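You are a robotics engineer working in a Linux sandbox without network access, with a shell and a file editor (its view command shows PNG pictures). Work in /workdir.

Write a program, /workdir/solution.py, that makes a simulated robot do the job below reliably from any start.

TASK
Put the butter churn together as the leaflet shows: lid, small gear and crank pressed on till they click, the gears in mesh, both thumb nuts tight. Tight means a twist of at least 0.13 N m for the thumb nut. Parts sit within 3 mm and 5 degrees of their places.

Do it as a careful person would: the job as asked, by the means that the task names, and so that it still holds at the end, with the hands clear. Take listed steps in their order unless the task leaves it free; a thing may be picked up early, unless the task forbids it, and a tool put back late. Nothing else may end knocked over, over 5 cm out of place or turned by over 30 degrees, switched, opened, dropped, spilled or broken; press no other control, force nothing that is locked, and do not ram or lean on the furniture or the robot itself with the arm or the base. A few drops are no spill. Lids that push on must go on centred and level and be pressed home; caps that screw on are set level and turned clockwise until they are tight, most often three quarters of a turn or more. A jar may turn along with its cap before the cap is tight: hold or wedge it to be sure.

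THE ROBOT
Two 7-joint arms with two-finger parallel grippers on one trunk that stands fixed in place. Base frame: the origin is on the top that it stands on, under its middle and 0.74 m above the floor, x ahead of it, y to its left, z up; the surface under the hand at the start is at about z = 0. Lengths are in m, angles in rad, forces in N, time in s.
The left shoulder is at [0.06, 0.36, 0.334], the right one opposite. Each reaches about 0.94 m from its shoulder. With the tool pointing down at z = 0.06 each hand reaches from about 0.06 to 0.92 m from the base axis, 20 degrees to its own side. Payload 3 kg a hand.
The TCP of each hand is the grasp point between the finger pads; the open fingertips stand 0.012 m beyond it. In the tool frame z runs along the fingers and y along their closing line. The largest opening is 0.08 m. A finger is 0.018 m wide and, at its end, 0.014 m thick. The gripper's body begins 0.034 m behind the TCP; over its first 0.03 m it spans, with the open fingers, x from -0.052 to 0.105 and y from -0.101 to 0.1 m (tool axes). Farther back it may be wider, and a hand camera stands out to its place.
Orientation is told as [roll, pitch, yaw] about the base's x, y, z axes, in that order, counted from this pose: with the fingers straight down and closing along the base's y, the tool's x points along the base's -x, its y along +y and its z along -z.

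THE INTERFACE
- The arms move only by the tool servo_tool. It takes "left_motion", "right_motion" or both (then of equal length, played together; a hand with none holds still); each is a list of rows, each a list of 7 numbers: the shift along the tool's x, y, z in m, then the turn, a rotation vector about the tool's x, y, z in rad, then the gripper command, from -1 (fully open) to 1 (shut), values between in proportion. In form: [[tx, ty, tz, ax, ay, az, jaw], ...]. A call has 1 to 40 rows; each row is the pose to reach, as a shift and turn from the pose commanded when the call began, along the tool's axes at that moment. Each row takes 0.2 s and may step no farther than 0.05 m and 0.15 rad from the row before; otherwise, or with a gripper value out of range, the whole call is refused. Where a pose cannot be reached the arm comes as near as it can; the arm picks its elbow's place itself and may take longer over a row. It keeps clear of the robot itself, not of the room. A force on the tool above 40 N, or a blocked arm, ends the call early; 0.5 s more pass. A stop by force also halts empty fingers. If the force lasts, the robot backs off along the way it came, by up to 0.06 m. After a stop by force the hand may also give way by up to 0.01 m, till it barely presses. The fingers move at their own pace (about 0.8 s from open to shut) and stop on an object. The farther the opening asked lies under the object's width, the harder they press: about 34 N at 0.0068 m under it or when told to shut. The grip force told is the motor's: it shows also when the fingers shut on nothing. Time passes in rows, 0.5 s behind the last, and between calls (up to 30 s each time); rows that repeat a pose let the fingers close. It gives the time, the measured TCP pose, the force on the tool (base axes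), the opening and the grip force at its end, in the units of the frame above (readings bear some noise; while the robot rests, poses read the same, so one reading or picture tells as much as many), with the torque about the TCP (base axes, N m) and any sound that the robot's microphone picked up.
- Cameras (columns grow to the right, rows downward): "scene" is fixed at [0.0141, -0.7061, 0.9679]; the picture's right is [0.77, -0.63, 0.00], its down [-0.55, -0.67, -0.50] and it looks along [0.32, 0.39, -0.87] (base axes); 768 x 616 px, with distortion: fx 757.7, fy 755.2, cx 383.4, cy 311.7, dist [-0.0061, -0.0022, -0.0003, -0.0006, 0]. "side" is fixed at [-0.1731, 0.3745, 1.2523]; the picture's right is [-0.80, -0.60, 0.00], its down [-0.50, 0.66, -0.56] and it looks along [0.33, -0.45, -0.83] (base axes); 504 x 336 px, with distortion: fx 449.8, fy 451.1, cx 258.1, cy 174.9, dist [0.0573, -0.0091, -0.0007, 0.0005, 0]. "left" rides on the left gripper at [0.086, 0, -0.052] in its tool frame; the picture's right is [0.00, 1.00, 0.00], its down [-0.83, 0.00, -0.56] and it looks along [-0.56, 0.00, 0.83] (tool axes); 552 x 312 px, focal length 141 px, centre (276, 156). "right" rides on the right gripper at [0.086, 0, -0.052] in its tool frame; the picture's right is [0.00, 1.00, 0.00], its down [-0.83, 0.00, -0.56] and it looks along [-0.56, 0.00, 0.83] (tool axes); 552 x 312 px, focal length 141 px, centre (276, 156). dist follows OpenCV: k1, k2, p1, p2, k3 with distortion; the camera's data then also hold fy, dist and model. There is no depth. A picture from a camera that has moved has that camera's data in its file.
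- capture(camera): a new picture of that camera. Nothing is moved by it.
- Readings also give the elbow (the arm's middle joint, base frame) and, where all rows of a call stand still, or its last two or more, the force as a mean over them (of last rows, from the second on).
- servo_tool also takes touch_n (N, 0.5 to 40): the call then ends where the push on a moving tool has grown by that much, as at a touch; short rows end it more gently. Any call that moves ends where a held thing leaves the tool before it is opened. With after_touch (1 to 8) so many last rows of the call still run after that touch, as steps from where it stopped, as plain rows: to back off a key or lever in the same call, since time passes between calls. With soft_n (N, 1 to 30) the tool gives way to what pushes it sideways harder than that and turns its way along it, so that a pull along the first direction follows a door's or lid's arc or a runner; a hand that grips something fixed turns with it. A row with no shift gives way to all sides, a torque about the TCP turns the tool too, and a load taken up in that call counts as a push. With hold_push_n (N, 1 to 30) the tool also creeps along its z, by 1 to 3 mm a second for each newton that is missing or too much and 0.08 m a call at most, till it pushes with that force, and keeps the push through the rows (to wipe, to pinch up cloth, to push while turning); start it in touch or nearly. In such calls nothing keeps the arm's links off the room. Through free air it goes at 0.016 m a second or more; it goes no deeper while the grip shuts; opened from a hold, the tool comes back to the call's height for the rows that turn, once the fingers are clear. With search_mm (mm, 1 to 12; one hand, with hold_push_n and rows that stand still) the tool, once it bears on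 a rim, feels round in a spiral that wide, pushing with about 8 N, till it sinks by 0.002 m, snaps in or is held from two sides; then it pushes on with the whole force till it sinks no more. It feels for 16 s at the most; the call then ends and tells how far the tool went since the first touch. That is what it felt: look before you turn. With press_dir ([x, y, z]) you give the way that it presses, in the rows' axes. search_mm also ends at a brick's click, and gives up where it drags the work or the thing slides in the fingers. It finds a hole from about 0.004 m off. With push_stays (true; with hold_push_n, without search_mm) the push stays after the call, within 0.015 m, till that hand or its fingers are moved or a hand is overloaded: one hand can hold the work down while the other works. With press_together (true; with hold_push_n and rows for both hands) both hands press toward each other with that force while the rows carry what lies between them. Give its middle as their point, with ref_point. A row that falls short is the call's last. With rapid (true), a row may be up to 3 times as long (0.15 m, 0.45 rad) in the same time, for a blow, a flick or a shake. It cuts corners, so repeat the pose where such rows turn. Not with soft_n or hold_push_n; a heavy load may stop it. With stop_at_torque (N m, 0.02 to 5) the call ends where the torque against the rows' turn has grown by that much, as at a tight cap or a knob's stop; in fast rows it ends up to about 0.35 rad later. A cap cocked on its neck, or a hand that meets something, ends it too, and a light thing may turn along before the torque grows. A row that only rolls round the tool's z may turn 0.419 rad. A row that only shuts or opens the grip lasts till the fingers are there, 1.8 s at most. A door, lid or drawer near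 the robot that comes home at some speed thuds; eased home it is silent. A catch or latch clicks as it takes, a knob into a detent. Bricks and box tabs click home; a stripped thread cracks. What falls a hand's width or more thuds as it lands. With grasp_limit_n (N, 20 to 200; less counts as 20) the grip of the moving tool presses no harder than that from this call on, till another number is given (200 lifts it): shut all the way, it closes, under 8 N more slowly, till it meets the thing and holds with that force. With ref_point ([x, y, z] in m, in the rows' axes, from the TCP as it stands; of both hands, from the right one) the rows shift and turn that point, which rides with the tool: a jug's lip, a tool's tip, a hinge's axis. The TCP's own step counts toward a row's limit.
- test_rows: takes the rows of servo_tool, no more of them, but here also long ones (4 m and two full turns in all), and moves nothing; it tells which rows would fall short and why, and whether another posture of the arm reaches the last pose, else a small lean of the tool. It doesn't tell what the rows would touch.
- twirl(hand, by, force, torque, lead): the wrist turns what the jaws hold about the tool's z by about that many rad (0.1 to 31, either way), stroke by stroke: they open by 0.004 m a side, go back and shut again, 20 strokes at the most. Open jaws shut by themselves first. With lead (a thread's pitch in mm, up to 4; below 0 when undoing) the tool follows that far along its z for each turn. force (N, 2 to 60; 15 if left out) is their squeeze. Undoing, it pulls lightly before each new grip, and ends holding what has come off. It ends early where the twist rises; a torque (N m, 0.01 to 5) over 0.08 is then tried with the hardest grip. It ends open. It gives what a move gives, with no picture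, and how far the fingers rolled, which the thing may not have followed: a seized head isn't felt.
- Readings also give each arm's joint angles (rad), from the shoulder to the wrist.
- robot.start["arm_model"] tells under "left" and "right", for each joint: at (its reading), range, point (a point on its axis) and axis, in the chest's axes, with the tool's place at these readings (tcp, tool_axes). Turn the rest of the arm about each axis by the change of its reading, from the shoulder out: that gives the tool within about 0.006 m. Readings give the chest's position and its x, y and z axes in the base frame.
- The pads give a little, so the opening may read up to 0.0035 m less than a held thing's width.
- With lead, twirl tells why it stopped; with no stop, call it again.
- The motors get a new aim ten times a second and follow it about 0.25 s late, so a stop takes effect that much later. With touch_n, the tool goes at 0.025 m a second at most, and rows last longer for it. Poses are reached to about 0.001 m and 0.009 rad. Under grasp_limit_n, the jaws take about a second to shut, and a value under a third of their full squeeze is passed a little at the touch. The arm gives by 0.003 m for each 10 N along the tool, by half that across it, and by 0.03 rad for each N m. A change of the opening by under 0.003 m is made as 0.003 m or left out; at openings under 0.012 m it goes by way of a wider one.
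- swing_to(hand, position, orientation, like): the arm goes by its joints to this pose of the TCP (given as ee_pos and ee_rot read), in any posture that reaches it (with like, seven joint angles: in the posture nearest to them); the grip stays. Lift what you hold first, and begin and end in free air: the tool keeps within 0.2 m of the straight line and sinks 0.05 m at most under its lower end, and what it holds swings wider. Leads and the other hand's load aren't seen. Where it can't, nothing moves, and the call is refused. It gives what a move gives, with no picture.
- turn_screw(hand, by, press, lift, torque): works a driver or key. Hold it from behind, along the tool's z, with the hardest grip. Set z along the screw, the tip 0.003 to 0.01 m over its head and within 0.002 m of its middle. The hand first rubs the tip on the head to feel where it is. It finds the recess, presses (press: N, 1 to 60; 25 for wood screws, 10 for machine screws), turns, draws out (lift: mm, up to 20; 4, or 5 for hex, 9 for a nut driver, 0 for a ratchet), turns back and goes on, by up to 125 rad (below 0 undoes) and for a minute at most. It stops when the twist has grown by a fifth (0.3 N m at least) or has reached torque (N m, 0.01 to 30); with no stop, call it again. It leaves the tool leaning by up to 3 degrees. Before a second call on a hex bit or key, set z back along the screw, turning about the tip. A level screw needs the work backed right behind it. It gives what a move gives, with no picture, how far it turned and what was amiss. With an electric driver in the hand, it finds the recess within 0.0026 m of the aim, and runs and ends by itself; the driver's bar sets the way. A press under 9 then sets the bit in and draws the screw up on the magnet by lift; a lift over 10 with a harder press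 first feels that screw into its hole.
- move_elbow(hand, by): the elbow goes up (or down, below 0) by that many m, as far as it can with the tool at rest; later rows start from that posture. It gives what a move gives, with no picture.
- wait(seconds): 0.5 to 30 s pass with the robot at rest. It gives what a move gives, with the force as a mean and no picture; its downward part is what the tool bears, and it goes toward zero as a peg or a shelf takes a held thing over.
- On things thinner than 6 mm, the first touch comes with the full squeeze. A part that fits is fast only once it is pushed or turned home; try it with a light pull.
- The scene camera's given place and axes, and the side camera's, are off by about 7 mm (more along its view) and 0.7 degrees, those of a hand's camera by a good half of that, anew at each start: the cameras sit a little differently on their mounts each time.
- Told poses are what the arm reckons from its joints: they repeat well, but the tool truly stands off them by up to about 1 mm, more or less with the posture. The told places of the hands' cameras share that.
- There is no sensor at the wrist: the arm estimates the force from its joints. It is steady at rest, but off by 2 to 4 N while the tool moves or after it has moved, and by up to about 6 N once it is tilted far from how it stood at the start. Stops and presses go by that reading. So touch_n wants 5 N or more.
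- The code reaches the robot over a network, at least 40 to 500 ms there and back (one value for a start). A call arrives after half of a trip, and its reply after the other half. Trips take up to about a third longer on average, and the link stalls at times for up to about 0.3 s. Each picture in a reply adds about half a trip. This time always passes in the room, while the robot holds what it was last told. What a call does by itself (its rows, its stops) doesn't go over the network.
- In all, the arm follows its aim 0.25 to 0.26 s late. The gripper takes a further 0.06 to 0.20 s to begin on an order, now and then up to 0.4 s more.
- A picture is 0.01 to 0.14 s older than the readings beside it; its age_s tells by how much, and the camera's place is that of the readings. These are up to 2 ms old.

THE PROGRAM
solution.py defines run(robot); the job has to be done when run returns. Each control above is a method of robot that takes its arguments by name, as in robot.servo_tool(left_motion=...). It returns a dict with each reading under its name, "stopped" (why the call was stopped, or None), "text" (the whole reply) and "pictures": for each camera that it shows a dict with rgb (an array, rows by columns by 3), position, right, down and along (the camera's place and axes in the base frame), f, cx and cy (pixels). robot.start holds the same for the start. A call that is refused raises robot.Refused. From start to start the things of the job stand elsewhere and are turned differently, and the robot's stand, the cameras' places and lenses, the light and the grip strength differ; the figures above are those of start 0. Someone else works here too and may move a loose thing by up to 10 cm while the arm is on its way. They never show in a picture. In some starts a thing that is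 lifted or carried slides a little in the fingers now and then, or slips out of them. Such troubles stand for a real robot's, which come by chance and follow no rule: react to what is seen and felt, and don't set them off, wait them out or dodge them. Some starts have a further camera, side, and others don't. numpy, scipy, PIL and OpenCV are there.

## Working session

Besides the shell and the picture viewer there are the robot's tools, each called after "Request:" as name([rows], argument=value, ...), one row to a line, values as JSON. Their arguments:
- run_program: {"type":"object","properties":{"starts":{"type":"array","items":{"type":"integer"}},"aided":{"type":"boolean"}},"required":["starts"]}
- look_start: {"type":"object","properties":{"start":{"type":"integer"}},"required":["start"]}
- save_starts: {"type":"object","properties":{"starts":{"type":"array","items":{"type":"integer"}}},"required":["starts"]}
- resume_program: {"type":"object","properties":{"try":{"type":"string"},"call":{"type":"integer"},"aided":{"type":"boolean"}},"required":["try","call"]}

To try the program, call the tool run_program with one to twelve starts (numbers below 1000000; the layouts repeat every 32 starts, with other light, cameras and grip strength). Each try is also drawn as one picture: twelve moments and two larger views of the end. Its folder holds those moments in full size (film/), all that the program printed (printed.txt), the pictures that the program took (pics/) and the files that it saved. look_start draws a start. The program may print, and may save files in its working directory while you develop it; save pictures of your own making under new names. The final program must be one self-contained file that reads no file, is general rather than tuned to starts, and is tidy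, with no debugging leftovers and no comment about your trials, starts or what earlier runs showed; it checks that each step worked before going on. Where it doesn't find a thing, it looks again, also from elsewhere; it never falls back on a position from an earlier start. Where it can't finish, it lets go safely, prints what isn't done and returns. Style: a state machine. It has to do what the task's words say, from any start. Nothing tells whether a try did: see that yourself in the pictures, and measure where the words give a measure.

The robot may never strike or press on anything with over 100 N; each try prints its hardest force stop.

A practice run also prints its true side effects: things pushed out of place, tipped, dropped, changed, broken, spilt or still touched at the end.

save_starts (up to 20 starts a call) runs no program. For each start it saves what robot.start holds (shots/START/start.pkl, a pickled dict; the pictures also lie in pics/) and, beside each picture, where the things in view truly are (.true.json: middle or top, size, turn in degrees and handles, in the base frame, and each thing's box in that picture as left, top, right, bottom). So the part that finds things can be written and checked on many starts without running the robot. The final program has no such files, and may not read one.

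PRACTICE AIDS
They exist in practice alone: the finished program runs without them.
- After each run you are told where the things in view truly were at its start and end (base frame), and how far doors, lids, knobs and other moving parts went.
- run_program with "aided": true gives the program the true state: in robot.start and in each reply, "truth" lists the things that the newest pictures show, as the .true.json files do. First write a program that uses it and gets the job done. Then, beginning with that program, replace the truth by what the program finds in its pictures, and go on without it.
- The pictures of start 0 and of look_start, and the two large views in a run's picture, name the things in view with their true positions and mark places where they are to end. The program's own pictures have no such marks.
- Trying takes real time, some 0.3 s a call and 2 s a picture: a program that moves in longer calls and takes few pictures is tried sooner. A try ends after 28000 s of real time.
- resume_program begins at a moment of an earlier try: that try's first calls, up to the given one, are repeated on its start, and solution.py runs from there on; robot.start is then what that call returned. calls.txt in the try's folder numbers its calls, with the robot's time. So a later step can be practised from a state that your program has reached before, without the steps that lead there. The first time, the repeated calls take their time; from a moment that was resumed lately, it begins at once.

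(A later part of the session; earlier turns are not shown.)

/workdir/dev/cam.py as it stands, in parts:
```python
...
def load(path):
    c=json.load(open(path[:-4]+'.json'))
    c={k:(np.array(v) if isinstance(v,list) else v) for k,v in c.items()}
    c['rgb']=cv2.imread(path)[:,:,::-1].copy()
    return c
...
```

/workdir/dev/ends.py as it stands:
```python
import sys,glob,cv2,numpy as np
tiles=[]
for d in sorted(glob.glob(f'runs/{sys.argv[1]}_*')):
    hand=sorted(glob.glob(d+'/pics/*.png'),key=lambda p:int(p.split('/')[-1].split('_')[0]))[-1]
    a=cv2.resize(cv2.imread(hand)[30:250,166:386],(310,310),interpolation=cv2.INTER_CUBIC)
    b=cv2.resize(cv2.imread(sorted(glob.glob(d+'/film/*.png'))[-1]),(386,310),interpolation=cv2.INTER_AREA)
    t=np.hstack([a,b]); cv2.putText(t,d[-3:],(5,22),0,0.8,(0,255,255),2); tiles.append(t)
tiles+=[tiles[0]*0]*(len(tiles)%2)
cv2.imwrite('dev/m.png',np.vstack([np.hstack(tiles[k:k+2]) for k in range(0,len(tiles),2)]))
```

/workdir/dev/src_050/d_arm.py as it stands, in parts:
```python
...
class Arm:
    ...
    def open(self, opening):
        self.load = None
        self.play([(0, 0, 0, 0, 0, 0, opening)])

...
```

View /workdir/runs/050_start392/film.png

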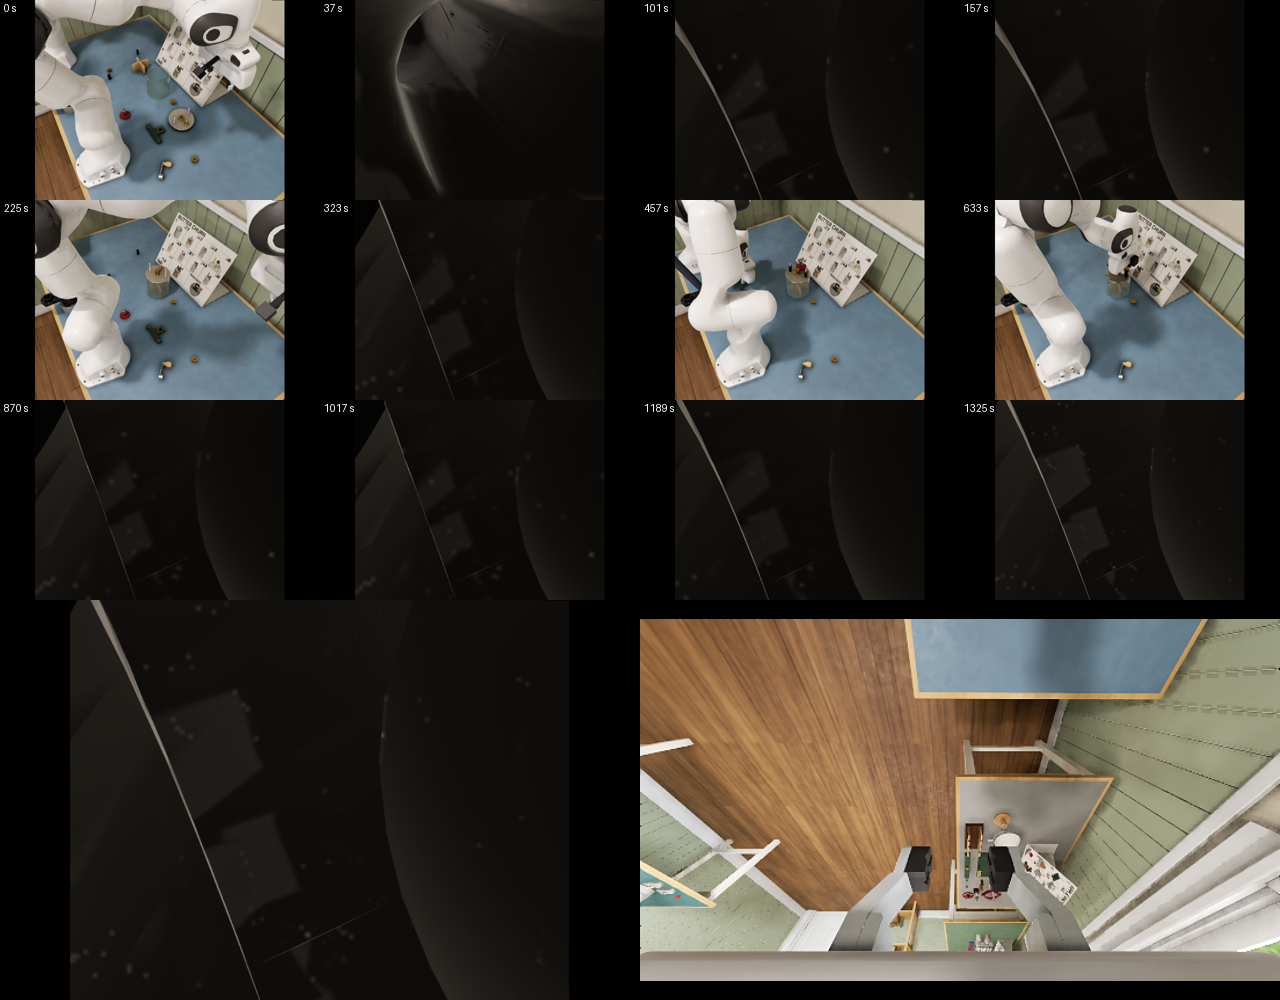

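View /workdir/dev/m50.png

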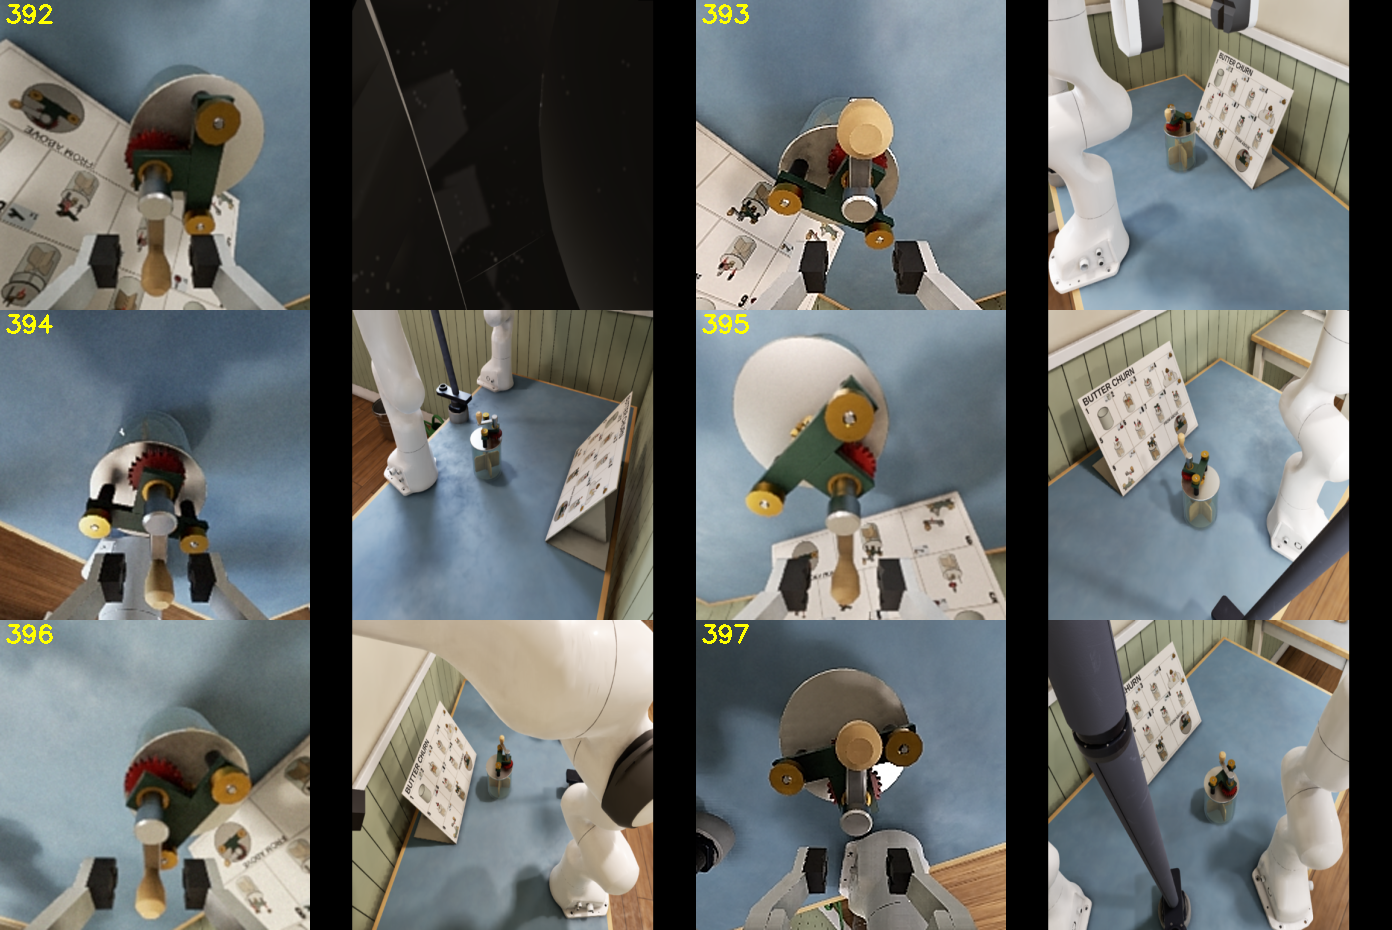

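```bash
cd /workdir; cat > /tmp/t66.py <<'EOF'
from PIL import Image, ImageDraw
import glob,json,numpy as np,re,cv2
d='runs/050_start392'
fs=sorted(glob.glob(d+'/pics/*.png'),key=lambda f:int(re.findall(r'/(\d+)_',f)[-1]))
out=[]
for f in fs:
    j=json.load(open(f[:-4]+'.json')); p=np.array(j['position'])
    if 'scene' in f or 'side' in f or np.hypot(p[0]-0.44,p[1]+0.14)>0.17 or p[2]>0.33: continue
    g=np.stack(np.meshgrid(np.linspace(-0.02,-0.26,140),np.linspace(0.56,0.32,140)),-1)
    P=np.dstack([g[...,1],g[...,0],np.full((140,140),0.165)])-p; z=np.maximum(P@np.array(j['along']),1e-3)
    u=j['cx']+j['f']*(P@np.array(j['right']))/z; v=j['cy']+j['f']*(P@np.array(j['down']))/z
    im=Image.fromarray(cv2.remap(np.array(Image.open(f).convert('RGB')),u.astype('f4'),v.astype('f4'),cv2.INTER_LINEAR)); ImageDraw.Draw(im).text((2,2),re.findall(r'/(\d+_.)',f)[-1],fill='yellow'); out.append(im)
print(len(out)); out=out[-60:]
M=Image.new('RGB',(1400,840))
for k,t in enumerate(out): M.paste(t,(k%10*140,k//10*140))
M.save('dev/m.png')
for r in sorted(glob.glob('runs/0[345][0-9]_start*')):
    n=sum(np.array(Image.open(f).convert('L'))[:,80:560].mean()<35 for f in glob.glob(r+'/film/*.png'))
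    if n: print(r,n,np.round(json.load(open(r+'/pics/000_scene.json'))['position'],2))
print(len(glob.glob('runs/0[345][0-9]_start*')))
print(np.round([json.load(open(r+'/pics/000_scene.json'))['position'] for r in sorted(glob.glob('runs/04[456]_start*'))],2).tolist())
EOF
python /tmp/t66.py; grep -n -A6 "^MAST\|^PEDESTAL" src/c_kin.py
```

```text
73
runs/050_start392 8 [ 0.03 -0.79  0.85]
81
[[-0.15, -0.98, 1.24], [-0.44, 0.02, 0.78], [-0.35, 0.09, 0.72], [0.17, -0.98, 0.79], [-0.23, 0.38, 1.21], [0.59, -1.28, 0.95], [0.33, 0.7, 1.02], [0.45, -1.01, 0.87], [1.03, -0.39, 0.75], [-0.12, 0.25, 0.76], [-0.02, -1.33, 0.85], [-0.22, 0.3, 0.8], [-0.17, 0.26, 0.81], [0.93, -0.57, 0.68], [-0.02, 0.22, 0.9], [0.15, 0.8, 0.78], [0.07, -0.73, 0.88], [0.68, -0.92, 0.78]]
20:MAST = Shape(Round(52, 0, 35), Block((-35, 35), (-35, 35), (0, 82)), Block((-120, 72), (-28, 28), (90, 112)),
21-             Balls(POLE))
22:PEDESTAL = Shape(Round(82, 0, 90), Round(62, 90, 400), Block((-155, 0), (-97, 97), (0, 60)), Round(70, 0, 120, x=-45))
23-
24-
25-class Chain:
26-    """Forward and inverse kinematics of one arm, for many postures at once. The two arms are mirror images."""
27-
28-    SHOULDER_SPHERES = 5
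```

View /workdir/dev/m.png

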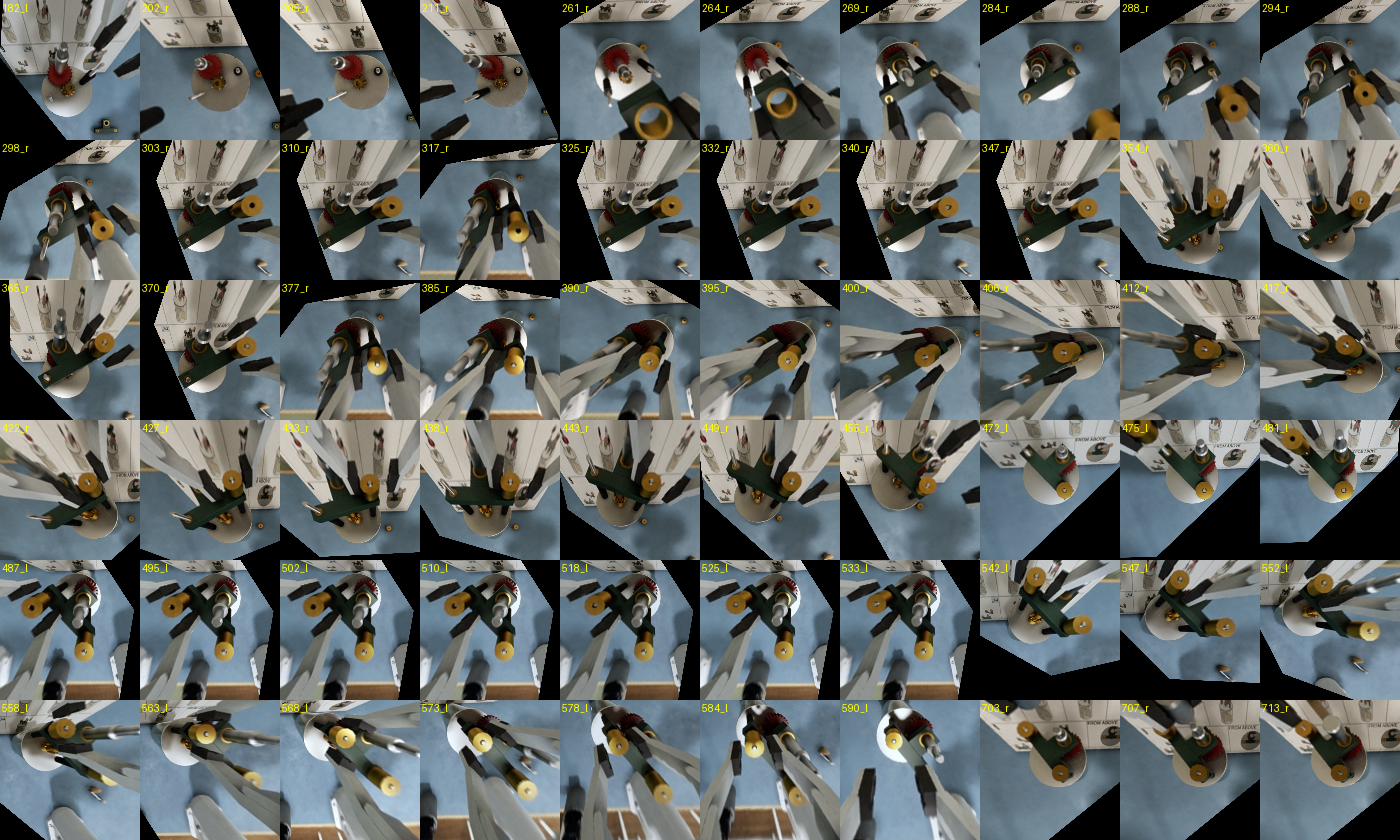

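Request:
run_program(starts=[398,399,400,401,402,403])

```text
start 398: the program ran to its end; ended at 1218 s after 658 calls; force stops 0; side effects: none; picture: runs/051_start398/film.png
truly, at the start (base frame, m): butter churn jar middle [0.457, -0.272, 0.063], turned -111.0 degrees; maple paddle middle [0.592, 0.097, 0.074], turned -29.0 degrees; large gear middle [0.286, 0.022, 0.029], turned 109.0 degrees; gear bridge middle [0.197, -0.302, 0.005], turned -57.0 degrees; black sleeve middle [0.327, -0.303, 0.016], turned -57.0 degrees; black sleeve middle [0.378, -0.102, 0.016], turned 33.0 degrees; butter churn lid middle [0.471, -0.437, 0.034], turned -83.0 degrees; small gear middle [0.226, -0.416, 0.008], turned 44.0 degrees; thumb nut middle [0.471, -0.566, 0.007], turned -32.0 degrees; thumb nut middle [0.268, -0.569, 0.007], turned -109.0 degrees; butter churn crank middle [0.242, -0.198, 0.012], turned -179.0 degrees; butter churn leaflet middle [0.695, -0.255, 0.133], turned -90.0 degrees
truly, at the end (base frame, m): butter churn jar middle [0.46, -0.266, 0.063], turned -124.0 degrees; maple paddle middle [0.46, -0.266, 0.082], turned -22.0 degrees; large gear middle [0.496, -0.269, 0.171], turned 3.0 degrees; gear bridge middle [0.48, -0.269, 0.167], turned -95.0 degrees; black sleeve middle [0.463, -0.225, 0.146], turned -113.0 degrees; black sleeve middle [0.457, -0.307, 0.146], turned -25.0 degrees; butter churn lid middle [0.46, -0.266, 0.151], turned -95.0 degrees; small gear middle [0.46, -0.266, 0.151], turned 28.0 degrees; thumb nut middle [0.457, -0.308, 0.178], turned -2.0 degrees; thumb nut middle [0.463, -0.224, 0.178], turned 88.0 degrees; butter churn crank middle [0.474, -0.288, 0.209], turned -140.0 degrees
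A thumb nut is tight: its last 3 strokes ended at 0.23 N m on average.
A thumb nut is tight: its last 2 strokes ended at 0.30 N m on average.
The butter churn is put together.

start 399: the program ran to its end; ended at 1444 s after 714 calls; force stops 0; side effects: none; picture: runs/051_start399/film.png
truly, at the start (base frame, m): butter churn jar middle [0.183, 0.018, 0.063], turned -21.0 degrees; maple paddle middle [0.466, 0.157, 0.074], turned -75.0 degrees; large gear middle [0.342, 0.076, 0.029], turned 83.0 degrees; gear bridge middle [0.358, -0.309, 0.005], turned -106.0 degrees; black sleeve middle [0.474, -0.174, 0.016], turned -113.0 degrees; black sleeve middle [0.506, -0.04, 0.016], turned -118.0 degrees; butter churn lid middle [0.34, -0.125, 0.034], turned 92.0 degrees; small gear middle [0.228, 0.215, 0.008], turned 100.0 degrees; thumb nut middle [0.227, -0.352, 0.007], turned -61.0 degrees; thumb nut middle [0.384, -0.453, 0.007], turned -64.0 degrees; butter churn crank middle [0.267, -0.467, 0.012], turned -104.0 degrees; butter churn leaflet middle [0.642, -0.149, 0.133], turned -90.0 degrees
truly, at the end (base frame, m): butter churn jar middle [0.188, 0.025, 0.063], turned -31.0 degrees; maple paddle middle [0.187, 0.025, 0.082], turned -93.0 degrees; large gear middle [0.224, 0.022, 0.171], turned 73.0 degrees; gear bridge middle [0.208, 0.024, 0.166], turned -95.0 degrees; black sleeve middle [0.191, 0.067, 0.146], turned -60.0 degrees; black sleeve middle [0.184, -0.016, 0.146], turned 174.0 degrees; butter churn lid middle [0.188, 0.025, 0.151], turned -95.0 degrees; small gear middle [0.187, 0.025, 0.151], turned 96.0 degrees; thumb nut middle [0.191, 0.067, 0.178], turned 134.0 degrees; thumb nut middle [0.184, -0.017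, 0.178], turned -77.0 degrees; butter churn crank middle [0.251, 0.012, 0.208], turned -21.0 degrees
A thumb nut is tight: its last 2 strokes ended at 0.35 N m on average.
A thumb nut is tight: its last 2 strokes ended at 0.32 N m on average.
The butter churn is put together.

start 400: the program ran to its end; ended at 1316 s after 678 calls; force stops 0; side effects: none; picture: runs/051_start400/film.png
truly, at the start (base frame, m): butter churn jar middle [0.36, -0.174, 0.063], turned 174.0 degrees; maple paddle middle [0.203, -0.057, 0.074], turned 34.0 degrees; large gear middle [0.372, 0.113, 0.029], turned 84.0 degrees; gear bridge middle [0.234, -0.25, 0.005], turned -98.0 degrees; black sleeve middle [0.539, 0.158, 0.016], turned -108.0 degrees; black sleeve middle [0.54, -0.105, 0.016], turned -121.0 degrees; butter churn lid middle [0.473, -0.354, 0.034], turned -146.0 degrees; small gear middle [0.494, 0.316, 0.008], turned 137.0 degrees; thumb nut middle [0.253, -0.444, 0.007], turned -45.0 degrees; thumb nut middle [0.326, -0.579, 0.007], turned 72.0 degrees; butter churn crank middle [0.434, -0.533, 0.012], turned -107.0 degrees; butter churn leaflet middle [0.692, -0.182, 0.133], turned -90.0 degrees
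truly, at the end (base frame, m): butter churn jar middle [0.364, -0.17, 0.063], turned 166.0 degrees; maple paddle middle [0.365, -0.171, 0.082], turned 74.0 degrees; large gear middle [0.398, -0.158, 0.171], turned 97.0 degrees; gear bridge middle [0.384, -0.163, 0.167], turned -70.0 degrees; black sleeve middle [0.379, -0.21, 0.146], turned 170.0 degrees; black sleeve middle [0.35, -0.131, 0.146], turned 18.0 degrees; butter churn lid middle [0.364, -0.17, 0.151], turned -70.0 degrees; small gear middle [0.365, -0.171, 0.151], turned 97.0 degrees; thumb nut middle [0.35, -0.131, 0.178], turned 24.0 degrees; thumb nut middle [0.379, -0.21, 0.178], turned -146.0 degrees; butter churn crank middle [0.369, -0.159, 0.209], turned -176.0 degrees
aim: the sleeve is no longer held as it was taken
A thumb nut is tight: its last 2 strokes ended at 0.29 N m on average.
A thumb nut is tight: its last 6 strokes ended at 0.20 N m on average.
The butter churn is put together.

start 401: the program ran to its end; ended at 1207 s after 662 calls; force stops 0; side effects: none; picture: runs/051_start401/film.png
truly, at the start (base frame, m): butter churn jar middle [0.302, -0.15, 0.063], turned -164.0 degrees; maple paddle middle [0.54, 0.019, 0.074], turned 111.0 degrees; large gear middle [0.425, 0.266, 0.029], turned 108.0 degrees; gear bridge middle [0.202, -0.33, 0.005], turned -79.0 degrees; black sleeve middle [0.286, 0.058, 0.016], turned -120.0 degrees; black sleeve middle [0.32, 0.018, 0.016], turned 87.0 degrees; butter churn lid middle [0.388, -0.393, 0.034], turned -98.0 degrees; small gear middle [0.434, -0.067, 0.008], turned -88.0 degrees; thumb nut middle [0.263, -0.519, 0.007], turned -49.0 degrees; thumb nut middle [0.262, -0.462, 0.007], turned -59.0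 degrees; butter churn crank middle [0.46, -0.563, 0.012], turned -142.0 degrees; butter churn leaflet middle [0.613, -0.276, 0.133], turned -91.0 degrees
truly, at the end (base frame, m): butter churn jar middle [0.3, -0.151, 0.063], turned -160.0 degrees; maple paddle middle [0.3, -0.151, 0.082], turned 83.0 degrees; large gear middle [0.328, -0.129, 0.171], turned 102.0 degrees; gear bridge middle [0.316, -0.139, 0.167], turned -51.0 degrees; black sleeve middle [0.272, -0.12, 0.146], turned -118.0 degrees; black sleeve middle [0.326, -0.185, 0.146], turned 40.0 degrees; butter churn lid middle [0.3, -0.151, 0.151], turned -51.0 degrees; small gear middle [0.3, -0.151, 0.151], turned -98.0 degrees; thumb nut middle [0.326, -0.184, 0.178], turned 39.0 degrees; thumb nut middle [0.273, -0.119, 0.178], turned -166.0 degrees; butter churn crank middle [0.318, -0.157, 0.208], turned -111.0 degrees
A thumb nut is tight: its last 3 strokes ended at 0.31 N m on average.
A thumb nut is tight: its last 4 strokes ended at 0.23 N m on average.
The butter churn is put together.

start 402: the program ran to its end; ended at 1464 s after 762 calls; force stops 0; side effects: none; picture: runs/051_start402/film.png
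truly, at the start (base frame, m): butter churn jar middle [0.234, -0.173, 0.063], turned 33.0 degrees; maple paddle middle [0.368, -0.057, 0.074], turned -48.0 degrees; large gear middle [0.179, 0.04, 0.029], turned -30.0 degrees; gear bridge middle [0.417, -0.358, 0.005], turned -69.0 degrees; black sleeve middle [0.442, -0.225, 0.016], turned 120.0 degrees; black sleeve middle [0.03, 0.079, 0.016], turned -64.0 degrees; butter churn lid middle [0.646, -0.314, 0.034], turned 170.0 degrees; small gear middle [0.139, -0.082, 0.008], turned -5.0 degrees; thumb nut middle [0.569, -0.537, 0.007], turned -12.0 degrees; thumb nut middle [0.423, -0.477, 0.007], turned 128.0 degrees; butter churn crank middle [0.573, -0.458, 0.012], turned 144.0 degrees; butter churn leaflet middle [0.586, 0.021, 0.133], turned -45.0 degrees
truly, at the end (base frame, m): butter churn jar middle [0.239, -0.177, 0.063], turned 28.0 degrees; maple paddle middle [0.239, -0.178, 0.082], turned -77.0 degrees; large gear middle [0.212, -0.202, 0.171], turned -9.0 degrees; gear bridge middle [0.224, -0.191, 0.166], turned 131.0 degrees; black sleeve middle [0.212, -0.146, 0.146], turned 138.0 degrees; black sleeve middle [0.267, -0.21, 0.146], turned -92.0 degrees; butter churn lid middle [0.239, -0.178, 0.151], turned 131.0 degrees; small gear middle [0.239, -0.178, 0.151], turned -58.0 degrees; thumb nut middle [0.212, -0.146, 0.178], turned 47.0 degrees; thumb nut middle [0.267, -0.209, 0.178], turned 166.0 degrees; butter churn crank middle [0.195, -0.225, 0.208], turned -126.0 degrees
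pick: the small gear is no longer held as it was taken
A thumb nut is tight: its last 3 strokes ended at 0.25 N m on average.
A thumb nut is tight: its last 4 strokes ended at 0.24 N m on average.
The butter churn is put together.

start 403: the program ran to its end; ended at 1318 s after 680 calls; force stops 0; side effects: none; picture: runs/051_start403/film.png
truly, at the start (base frame, m): butter churn jar middle [0.414, 0.015, 0.063], turned 6.0 degrees; maple paddle middle [0.265, 0.018, 0.074], turned -176.0 degrees; large gear middle [0.331, 0.407, 0.029], turned -98.0 degrees; gear bridge middle [0.223, -0.169, 0.005], turned -80.0 degrees; black sleeve middle [0.131, 0.18, 0.016], turned -42.0 degrees; black sleeve middle [0.46, 0.117, 0.016], turned -52.0 degrees; butter churn lid middle [0.385, -0.208, 0.034], turned -85.0 degrees; small gear middle [0.356, 0.198, 0.008], turned -58.0 degrees; thumb nut middle [0.332, -0.375, 0.007], turned 32.0 degrees; thumb nut middle [0.116, -0.217, 0.007], turned 53.0 degrees; butter churn crank middle [0.427, -0.362, 0.012], turned -42.0 degrees; butter churn leaflet middle [0.613, -0.022, 0.133], turned -88.0 degrees
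truly, at the end (base frame, m): butter churn jar middle [0.415, 0.012, 0.063], turned 1.0 degrees; maple paddle middle [0.415, 0.012, 0.082], turned -165.0 degrees; large gear middle [0.45, 0.021, 0.171], turned -82.0 degrees; gear bridge middle [0.435, 0.017, 0.166], turned -75.0 degrees; black sleeve middle [0.427, -0.028, 0.146], turned -97.0 degrees; black sleeve middle [0.405, 0.052, 0.146], turned -105.0 degrees; butter churn lid middle [0.415, 0.012, 0.151], turned -75.0 degrees; small gear middle [0.415, 0.012, 0.151], turned -73.0 degrees; thumb nut middle [0.426, -0.028, 0.178], turned -156.0 degrees; thumb nut middle [0.404, 0.053, 0.178], turned -168.0 degrees; butter churn crank middle [0.431, 0.0, 0.208], turned -135.0 degrees
A thumb nut is tight: its last 6 strokes ended at 0.18 N m on average.
A thumb nut is tight: its last 3 strokes ended at 0.22 N m on average.
The butter churn is put together.
```

```bash
cd /workdir; cmp solution.py runs/051_start403/solution.py && cmp solution.py runs/050_start392/solution.py && echo "solution.py is the tested file"; grep -n "^import\|^from" solution.py; grep -n -i "debug\|truth\|pickle\|[^.]open(\"\|trial run\|start [0-9]" solution.py; cat runs/05[01]_*/printed.txt | sed 's/its last [0-9]* //' | sort | uniq -c
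python - <<'EOF'
import numpy as np
# lid x,y,yaw; large gear; sleeves; nuts; jar -- true end positions in mm as reported
R={392:((472,-134,-141),(495,-162),[(439,-161),(505,-109)],[(505,-108),(439,-161)]),
393:((420,-173,110),(386,-186),[(406,-133),(434,-212)],[(405,-133),(434,-212)]),
394:((290,-209,-63),(322,-194),[(270,-172),(308,-248)],[(309,-247),(271,-172)]),
395:((306,-191,-66),(340,-176),[(323,-230),(289,-153)],[(324,-229),(289,-152)]),
396:((383,29,94),(348,26),[(387,-12),(381,71)],[(386,-13),(381,71)]),
397:((282,-194,124),(252,-214),[(259,-159),(306,-229)],[(305,-229),(258,-159)]),
398:((460,-266,-95),(496,-269),[(463,-225),(457,-307)],[(457,-308),(463,-224)]),
399:((188,25,-95),(224,22),[(191,67),(184,-16)],[(191,67),(184,-17)]),
400:((364,-170,-70),(398,-158),[(379,-210),(350,-131)],[(350,-131),(379,-210)]),
401:((300,-151,-51),(328,-129),[(272,-120),(326,-185)],[(326,-184),(273,-119)]),
402:((239,-178,131),(212,-202),[(212,-146),(267,-210)],[(212,-146),(267,-209)]),
403:((415,12,-75),(450,21),[(427,-28),(405,52)],[(426,-28),(404,53)])}
worst=0
for s,((x,y,a),g,sl,nu) in R.items():
    c,n=np.cos(np.radians(a)),np.sin(np.radians(a)); loc=lambda p:np.array([[c,n],[-n,c]])@(np.array(p)-(x,y))
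    worst=max(worst,np.linalg.norm(loc(g)-(0,36)),*[np.linalg.norm(np.abs(loc(p))-(42,0)) for p in sl+nu])
print('largest sideways offset, mm',round(worst,1))
from PIL import Image
import glob,re,json
d='runs/050_start394'; out=[]
for f in sorted(glob.glob(d+'/pics/*.png'),key=lambda f:int(re.findall(r'/(\d+)_',f)[-1])):
    j=json.load(open(f[:-4]+'.json')); v=np.array([.289,-.208,.152])-j['position']; z=v@j['along']
    if np.linalg.norm(v)<0.2 and z>0.03 and 100<int(re.findall(r'/(\d+)_',f)[-1])<260: out.append((f,j['cx']+j['f']*(v@j['right'])/z,j['cy']+j['f']*(v@j['down'])/z))
M=Image.new('RGB',(1200,400))
for k,(f,u,v) in enumerate(out[:12]): M.paste(Image.open(f).crop((int(u-60),int(v-60),int(u+60),int(v+60))).resize((200,200)),(k%6*200,k//6*200))
M.save('dev/m394.png')
EOF
python dev/ends.py 051
```

```text
solution.py is the tested file
6:from contextlib import contextmanager, suppress
7:from copy import copy
8:from dataclasses import dataclass, replace
9:from enum import Enum, auto
10:from functools import cache, cached_property
11:from itertools import product
12:from operator import itemgetter
14:import cv2
15:import numpy as np
16:from scipy.spatial.distance import cdist
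17:from scipy.spatial.transform import Rotation
      2 A thumb nut is tight: strokes ended at 0.18 N m on average.
      1 A thumb nut is tight: strokes ended at 0.19 N m on average.
      1 A thumb nut is tight: strokes ended at 0.20 N m on average.
      3 A thumb nut is tight: strokes ended at 0.22 N m on average.
      2 A thumb nut is tight: strokes ended at 0.23 N m on average.
      2 A thumb nut is tight: strokes ended at 0.24 N m on average.
      1 A thumb nut is tight: strokes ended at 0.25 N m on average.
      1 A thumb nut is tight: strokes ended at 0.26 N m on average.
      3 A thumb nut is tight: strokes ended at 0.27 N m on average.
      1 A thumb nut is tight: strokes ended at 0.28 N m on average.
      2 A thumb nut is tight: strokes ended at 0.29 N m on average.
      2 A thumb nut is tight: strokes ended at 0.30 N m on average.
      1 A thumb nut is tight: strokes ended at 0.31 N m on average.
      1 A thumb nut is tight: strokes ended at 0.32 N m on average.
      1 A thumb nut is tight: strokes ended at 0.35 N m on average.
     12 The butter churn is put together.
      2 aim: the sleeve is no longer held as it was taken
      1 pick: the fingers did not close on the small gear
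      1 pick: the small gear is no longer held as it was taken
      1 stage: the crank is no longer held as it was taken
largest sideways offset, mm 2.3
```

View /workdir/dev/m.png

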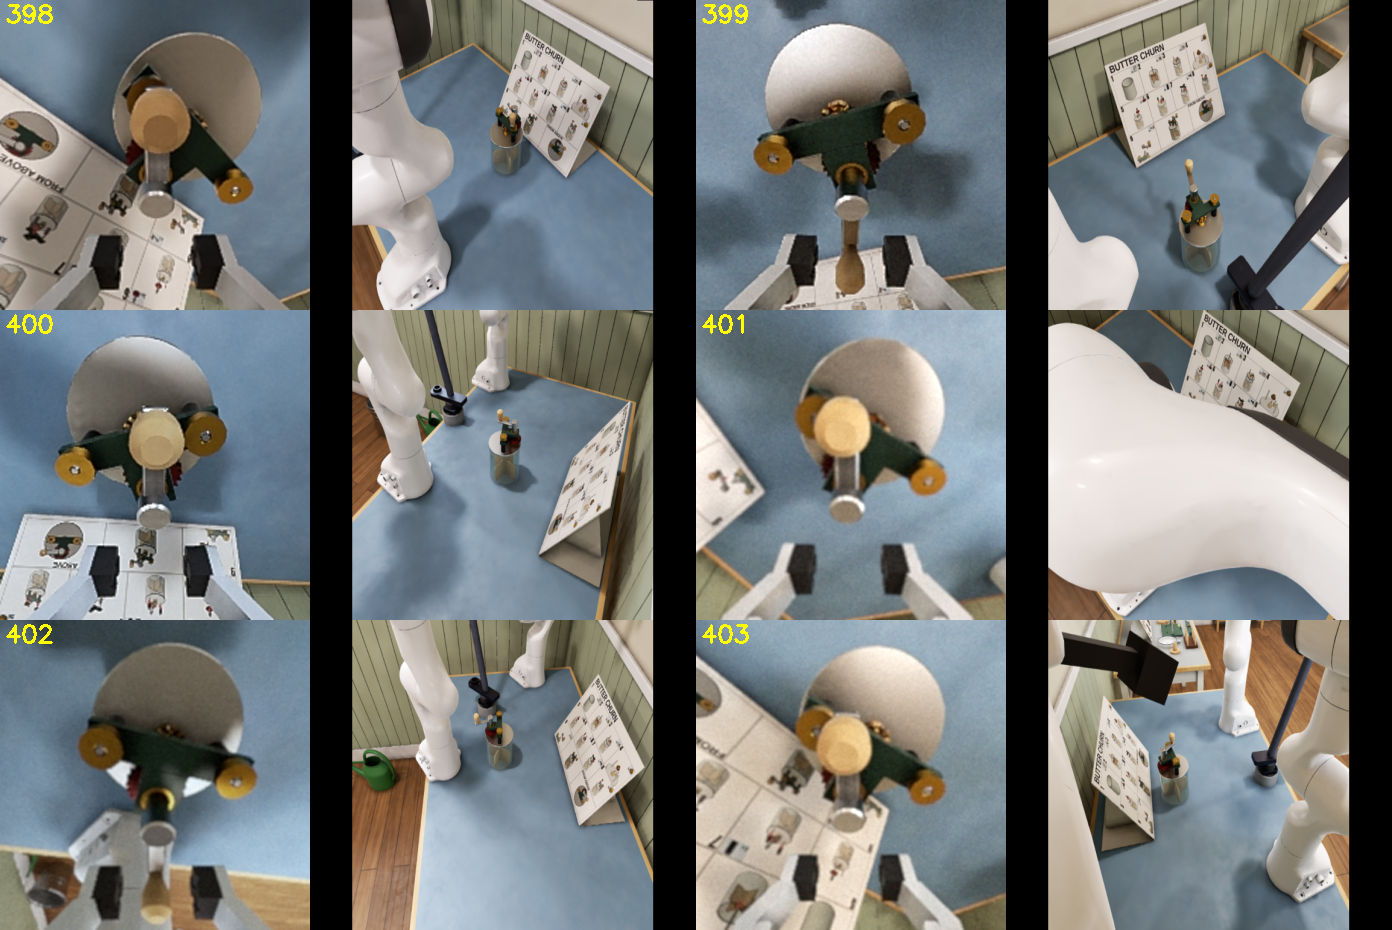

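View /workdir/dev/m394.png

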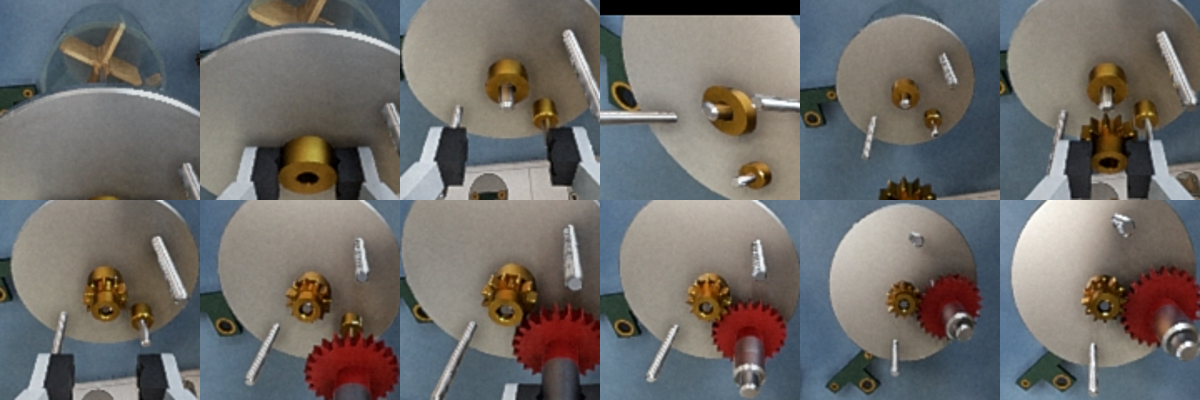

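```bash
cd /workdir && cmp solution.py dev/final_050.py && echo "identical to tested file" && python3 -m py_compile solution.py && echo compiles && wc -l solution.py && grep -nE "open\(|pickle|\.true|truth|imwrite|np\.save|np\.load|TODO|DEBUG" solution.py; ls -dt */ | head -20
```

```text
identical to tested file
compiles
2304 solution.py
687:    def open(self, opening):
1968:        self.arm.open(self.arm.grip.opening)
2032:        lane.arm.open(grip.opening)
2060:        arm.open(tug.opening)
2074:        arm.open(tug.opening)
2226:        arm.open(arm.grip.opening)
2257:        arm.open(arm.grip.opening)
2288:            arm.open(arm.opening or arm.gap + SPARE)
__pycache__/
dev/
runs/
shots/
src/
pics/
start0/
```

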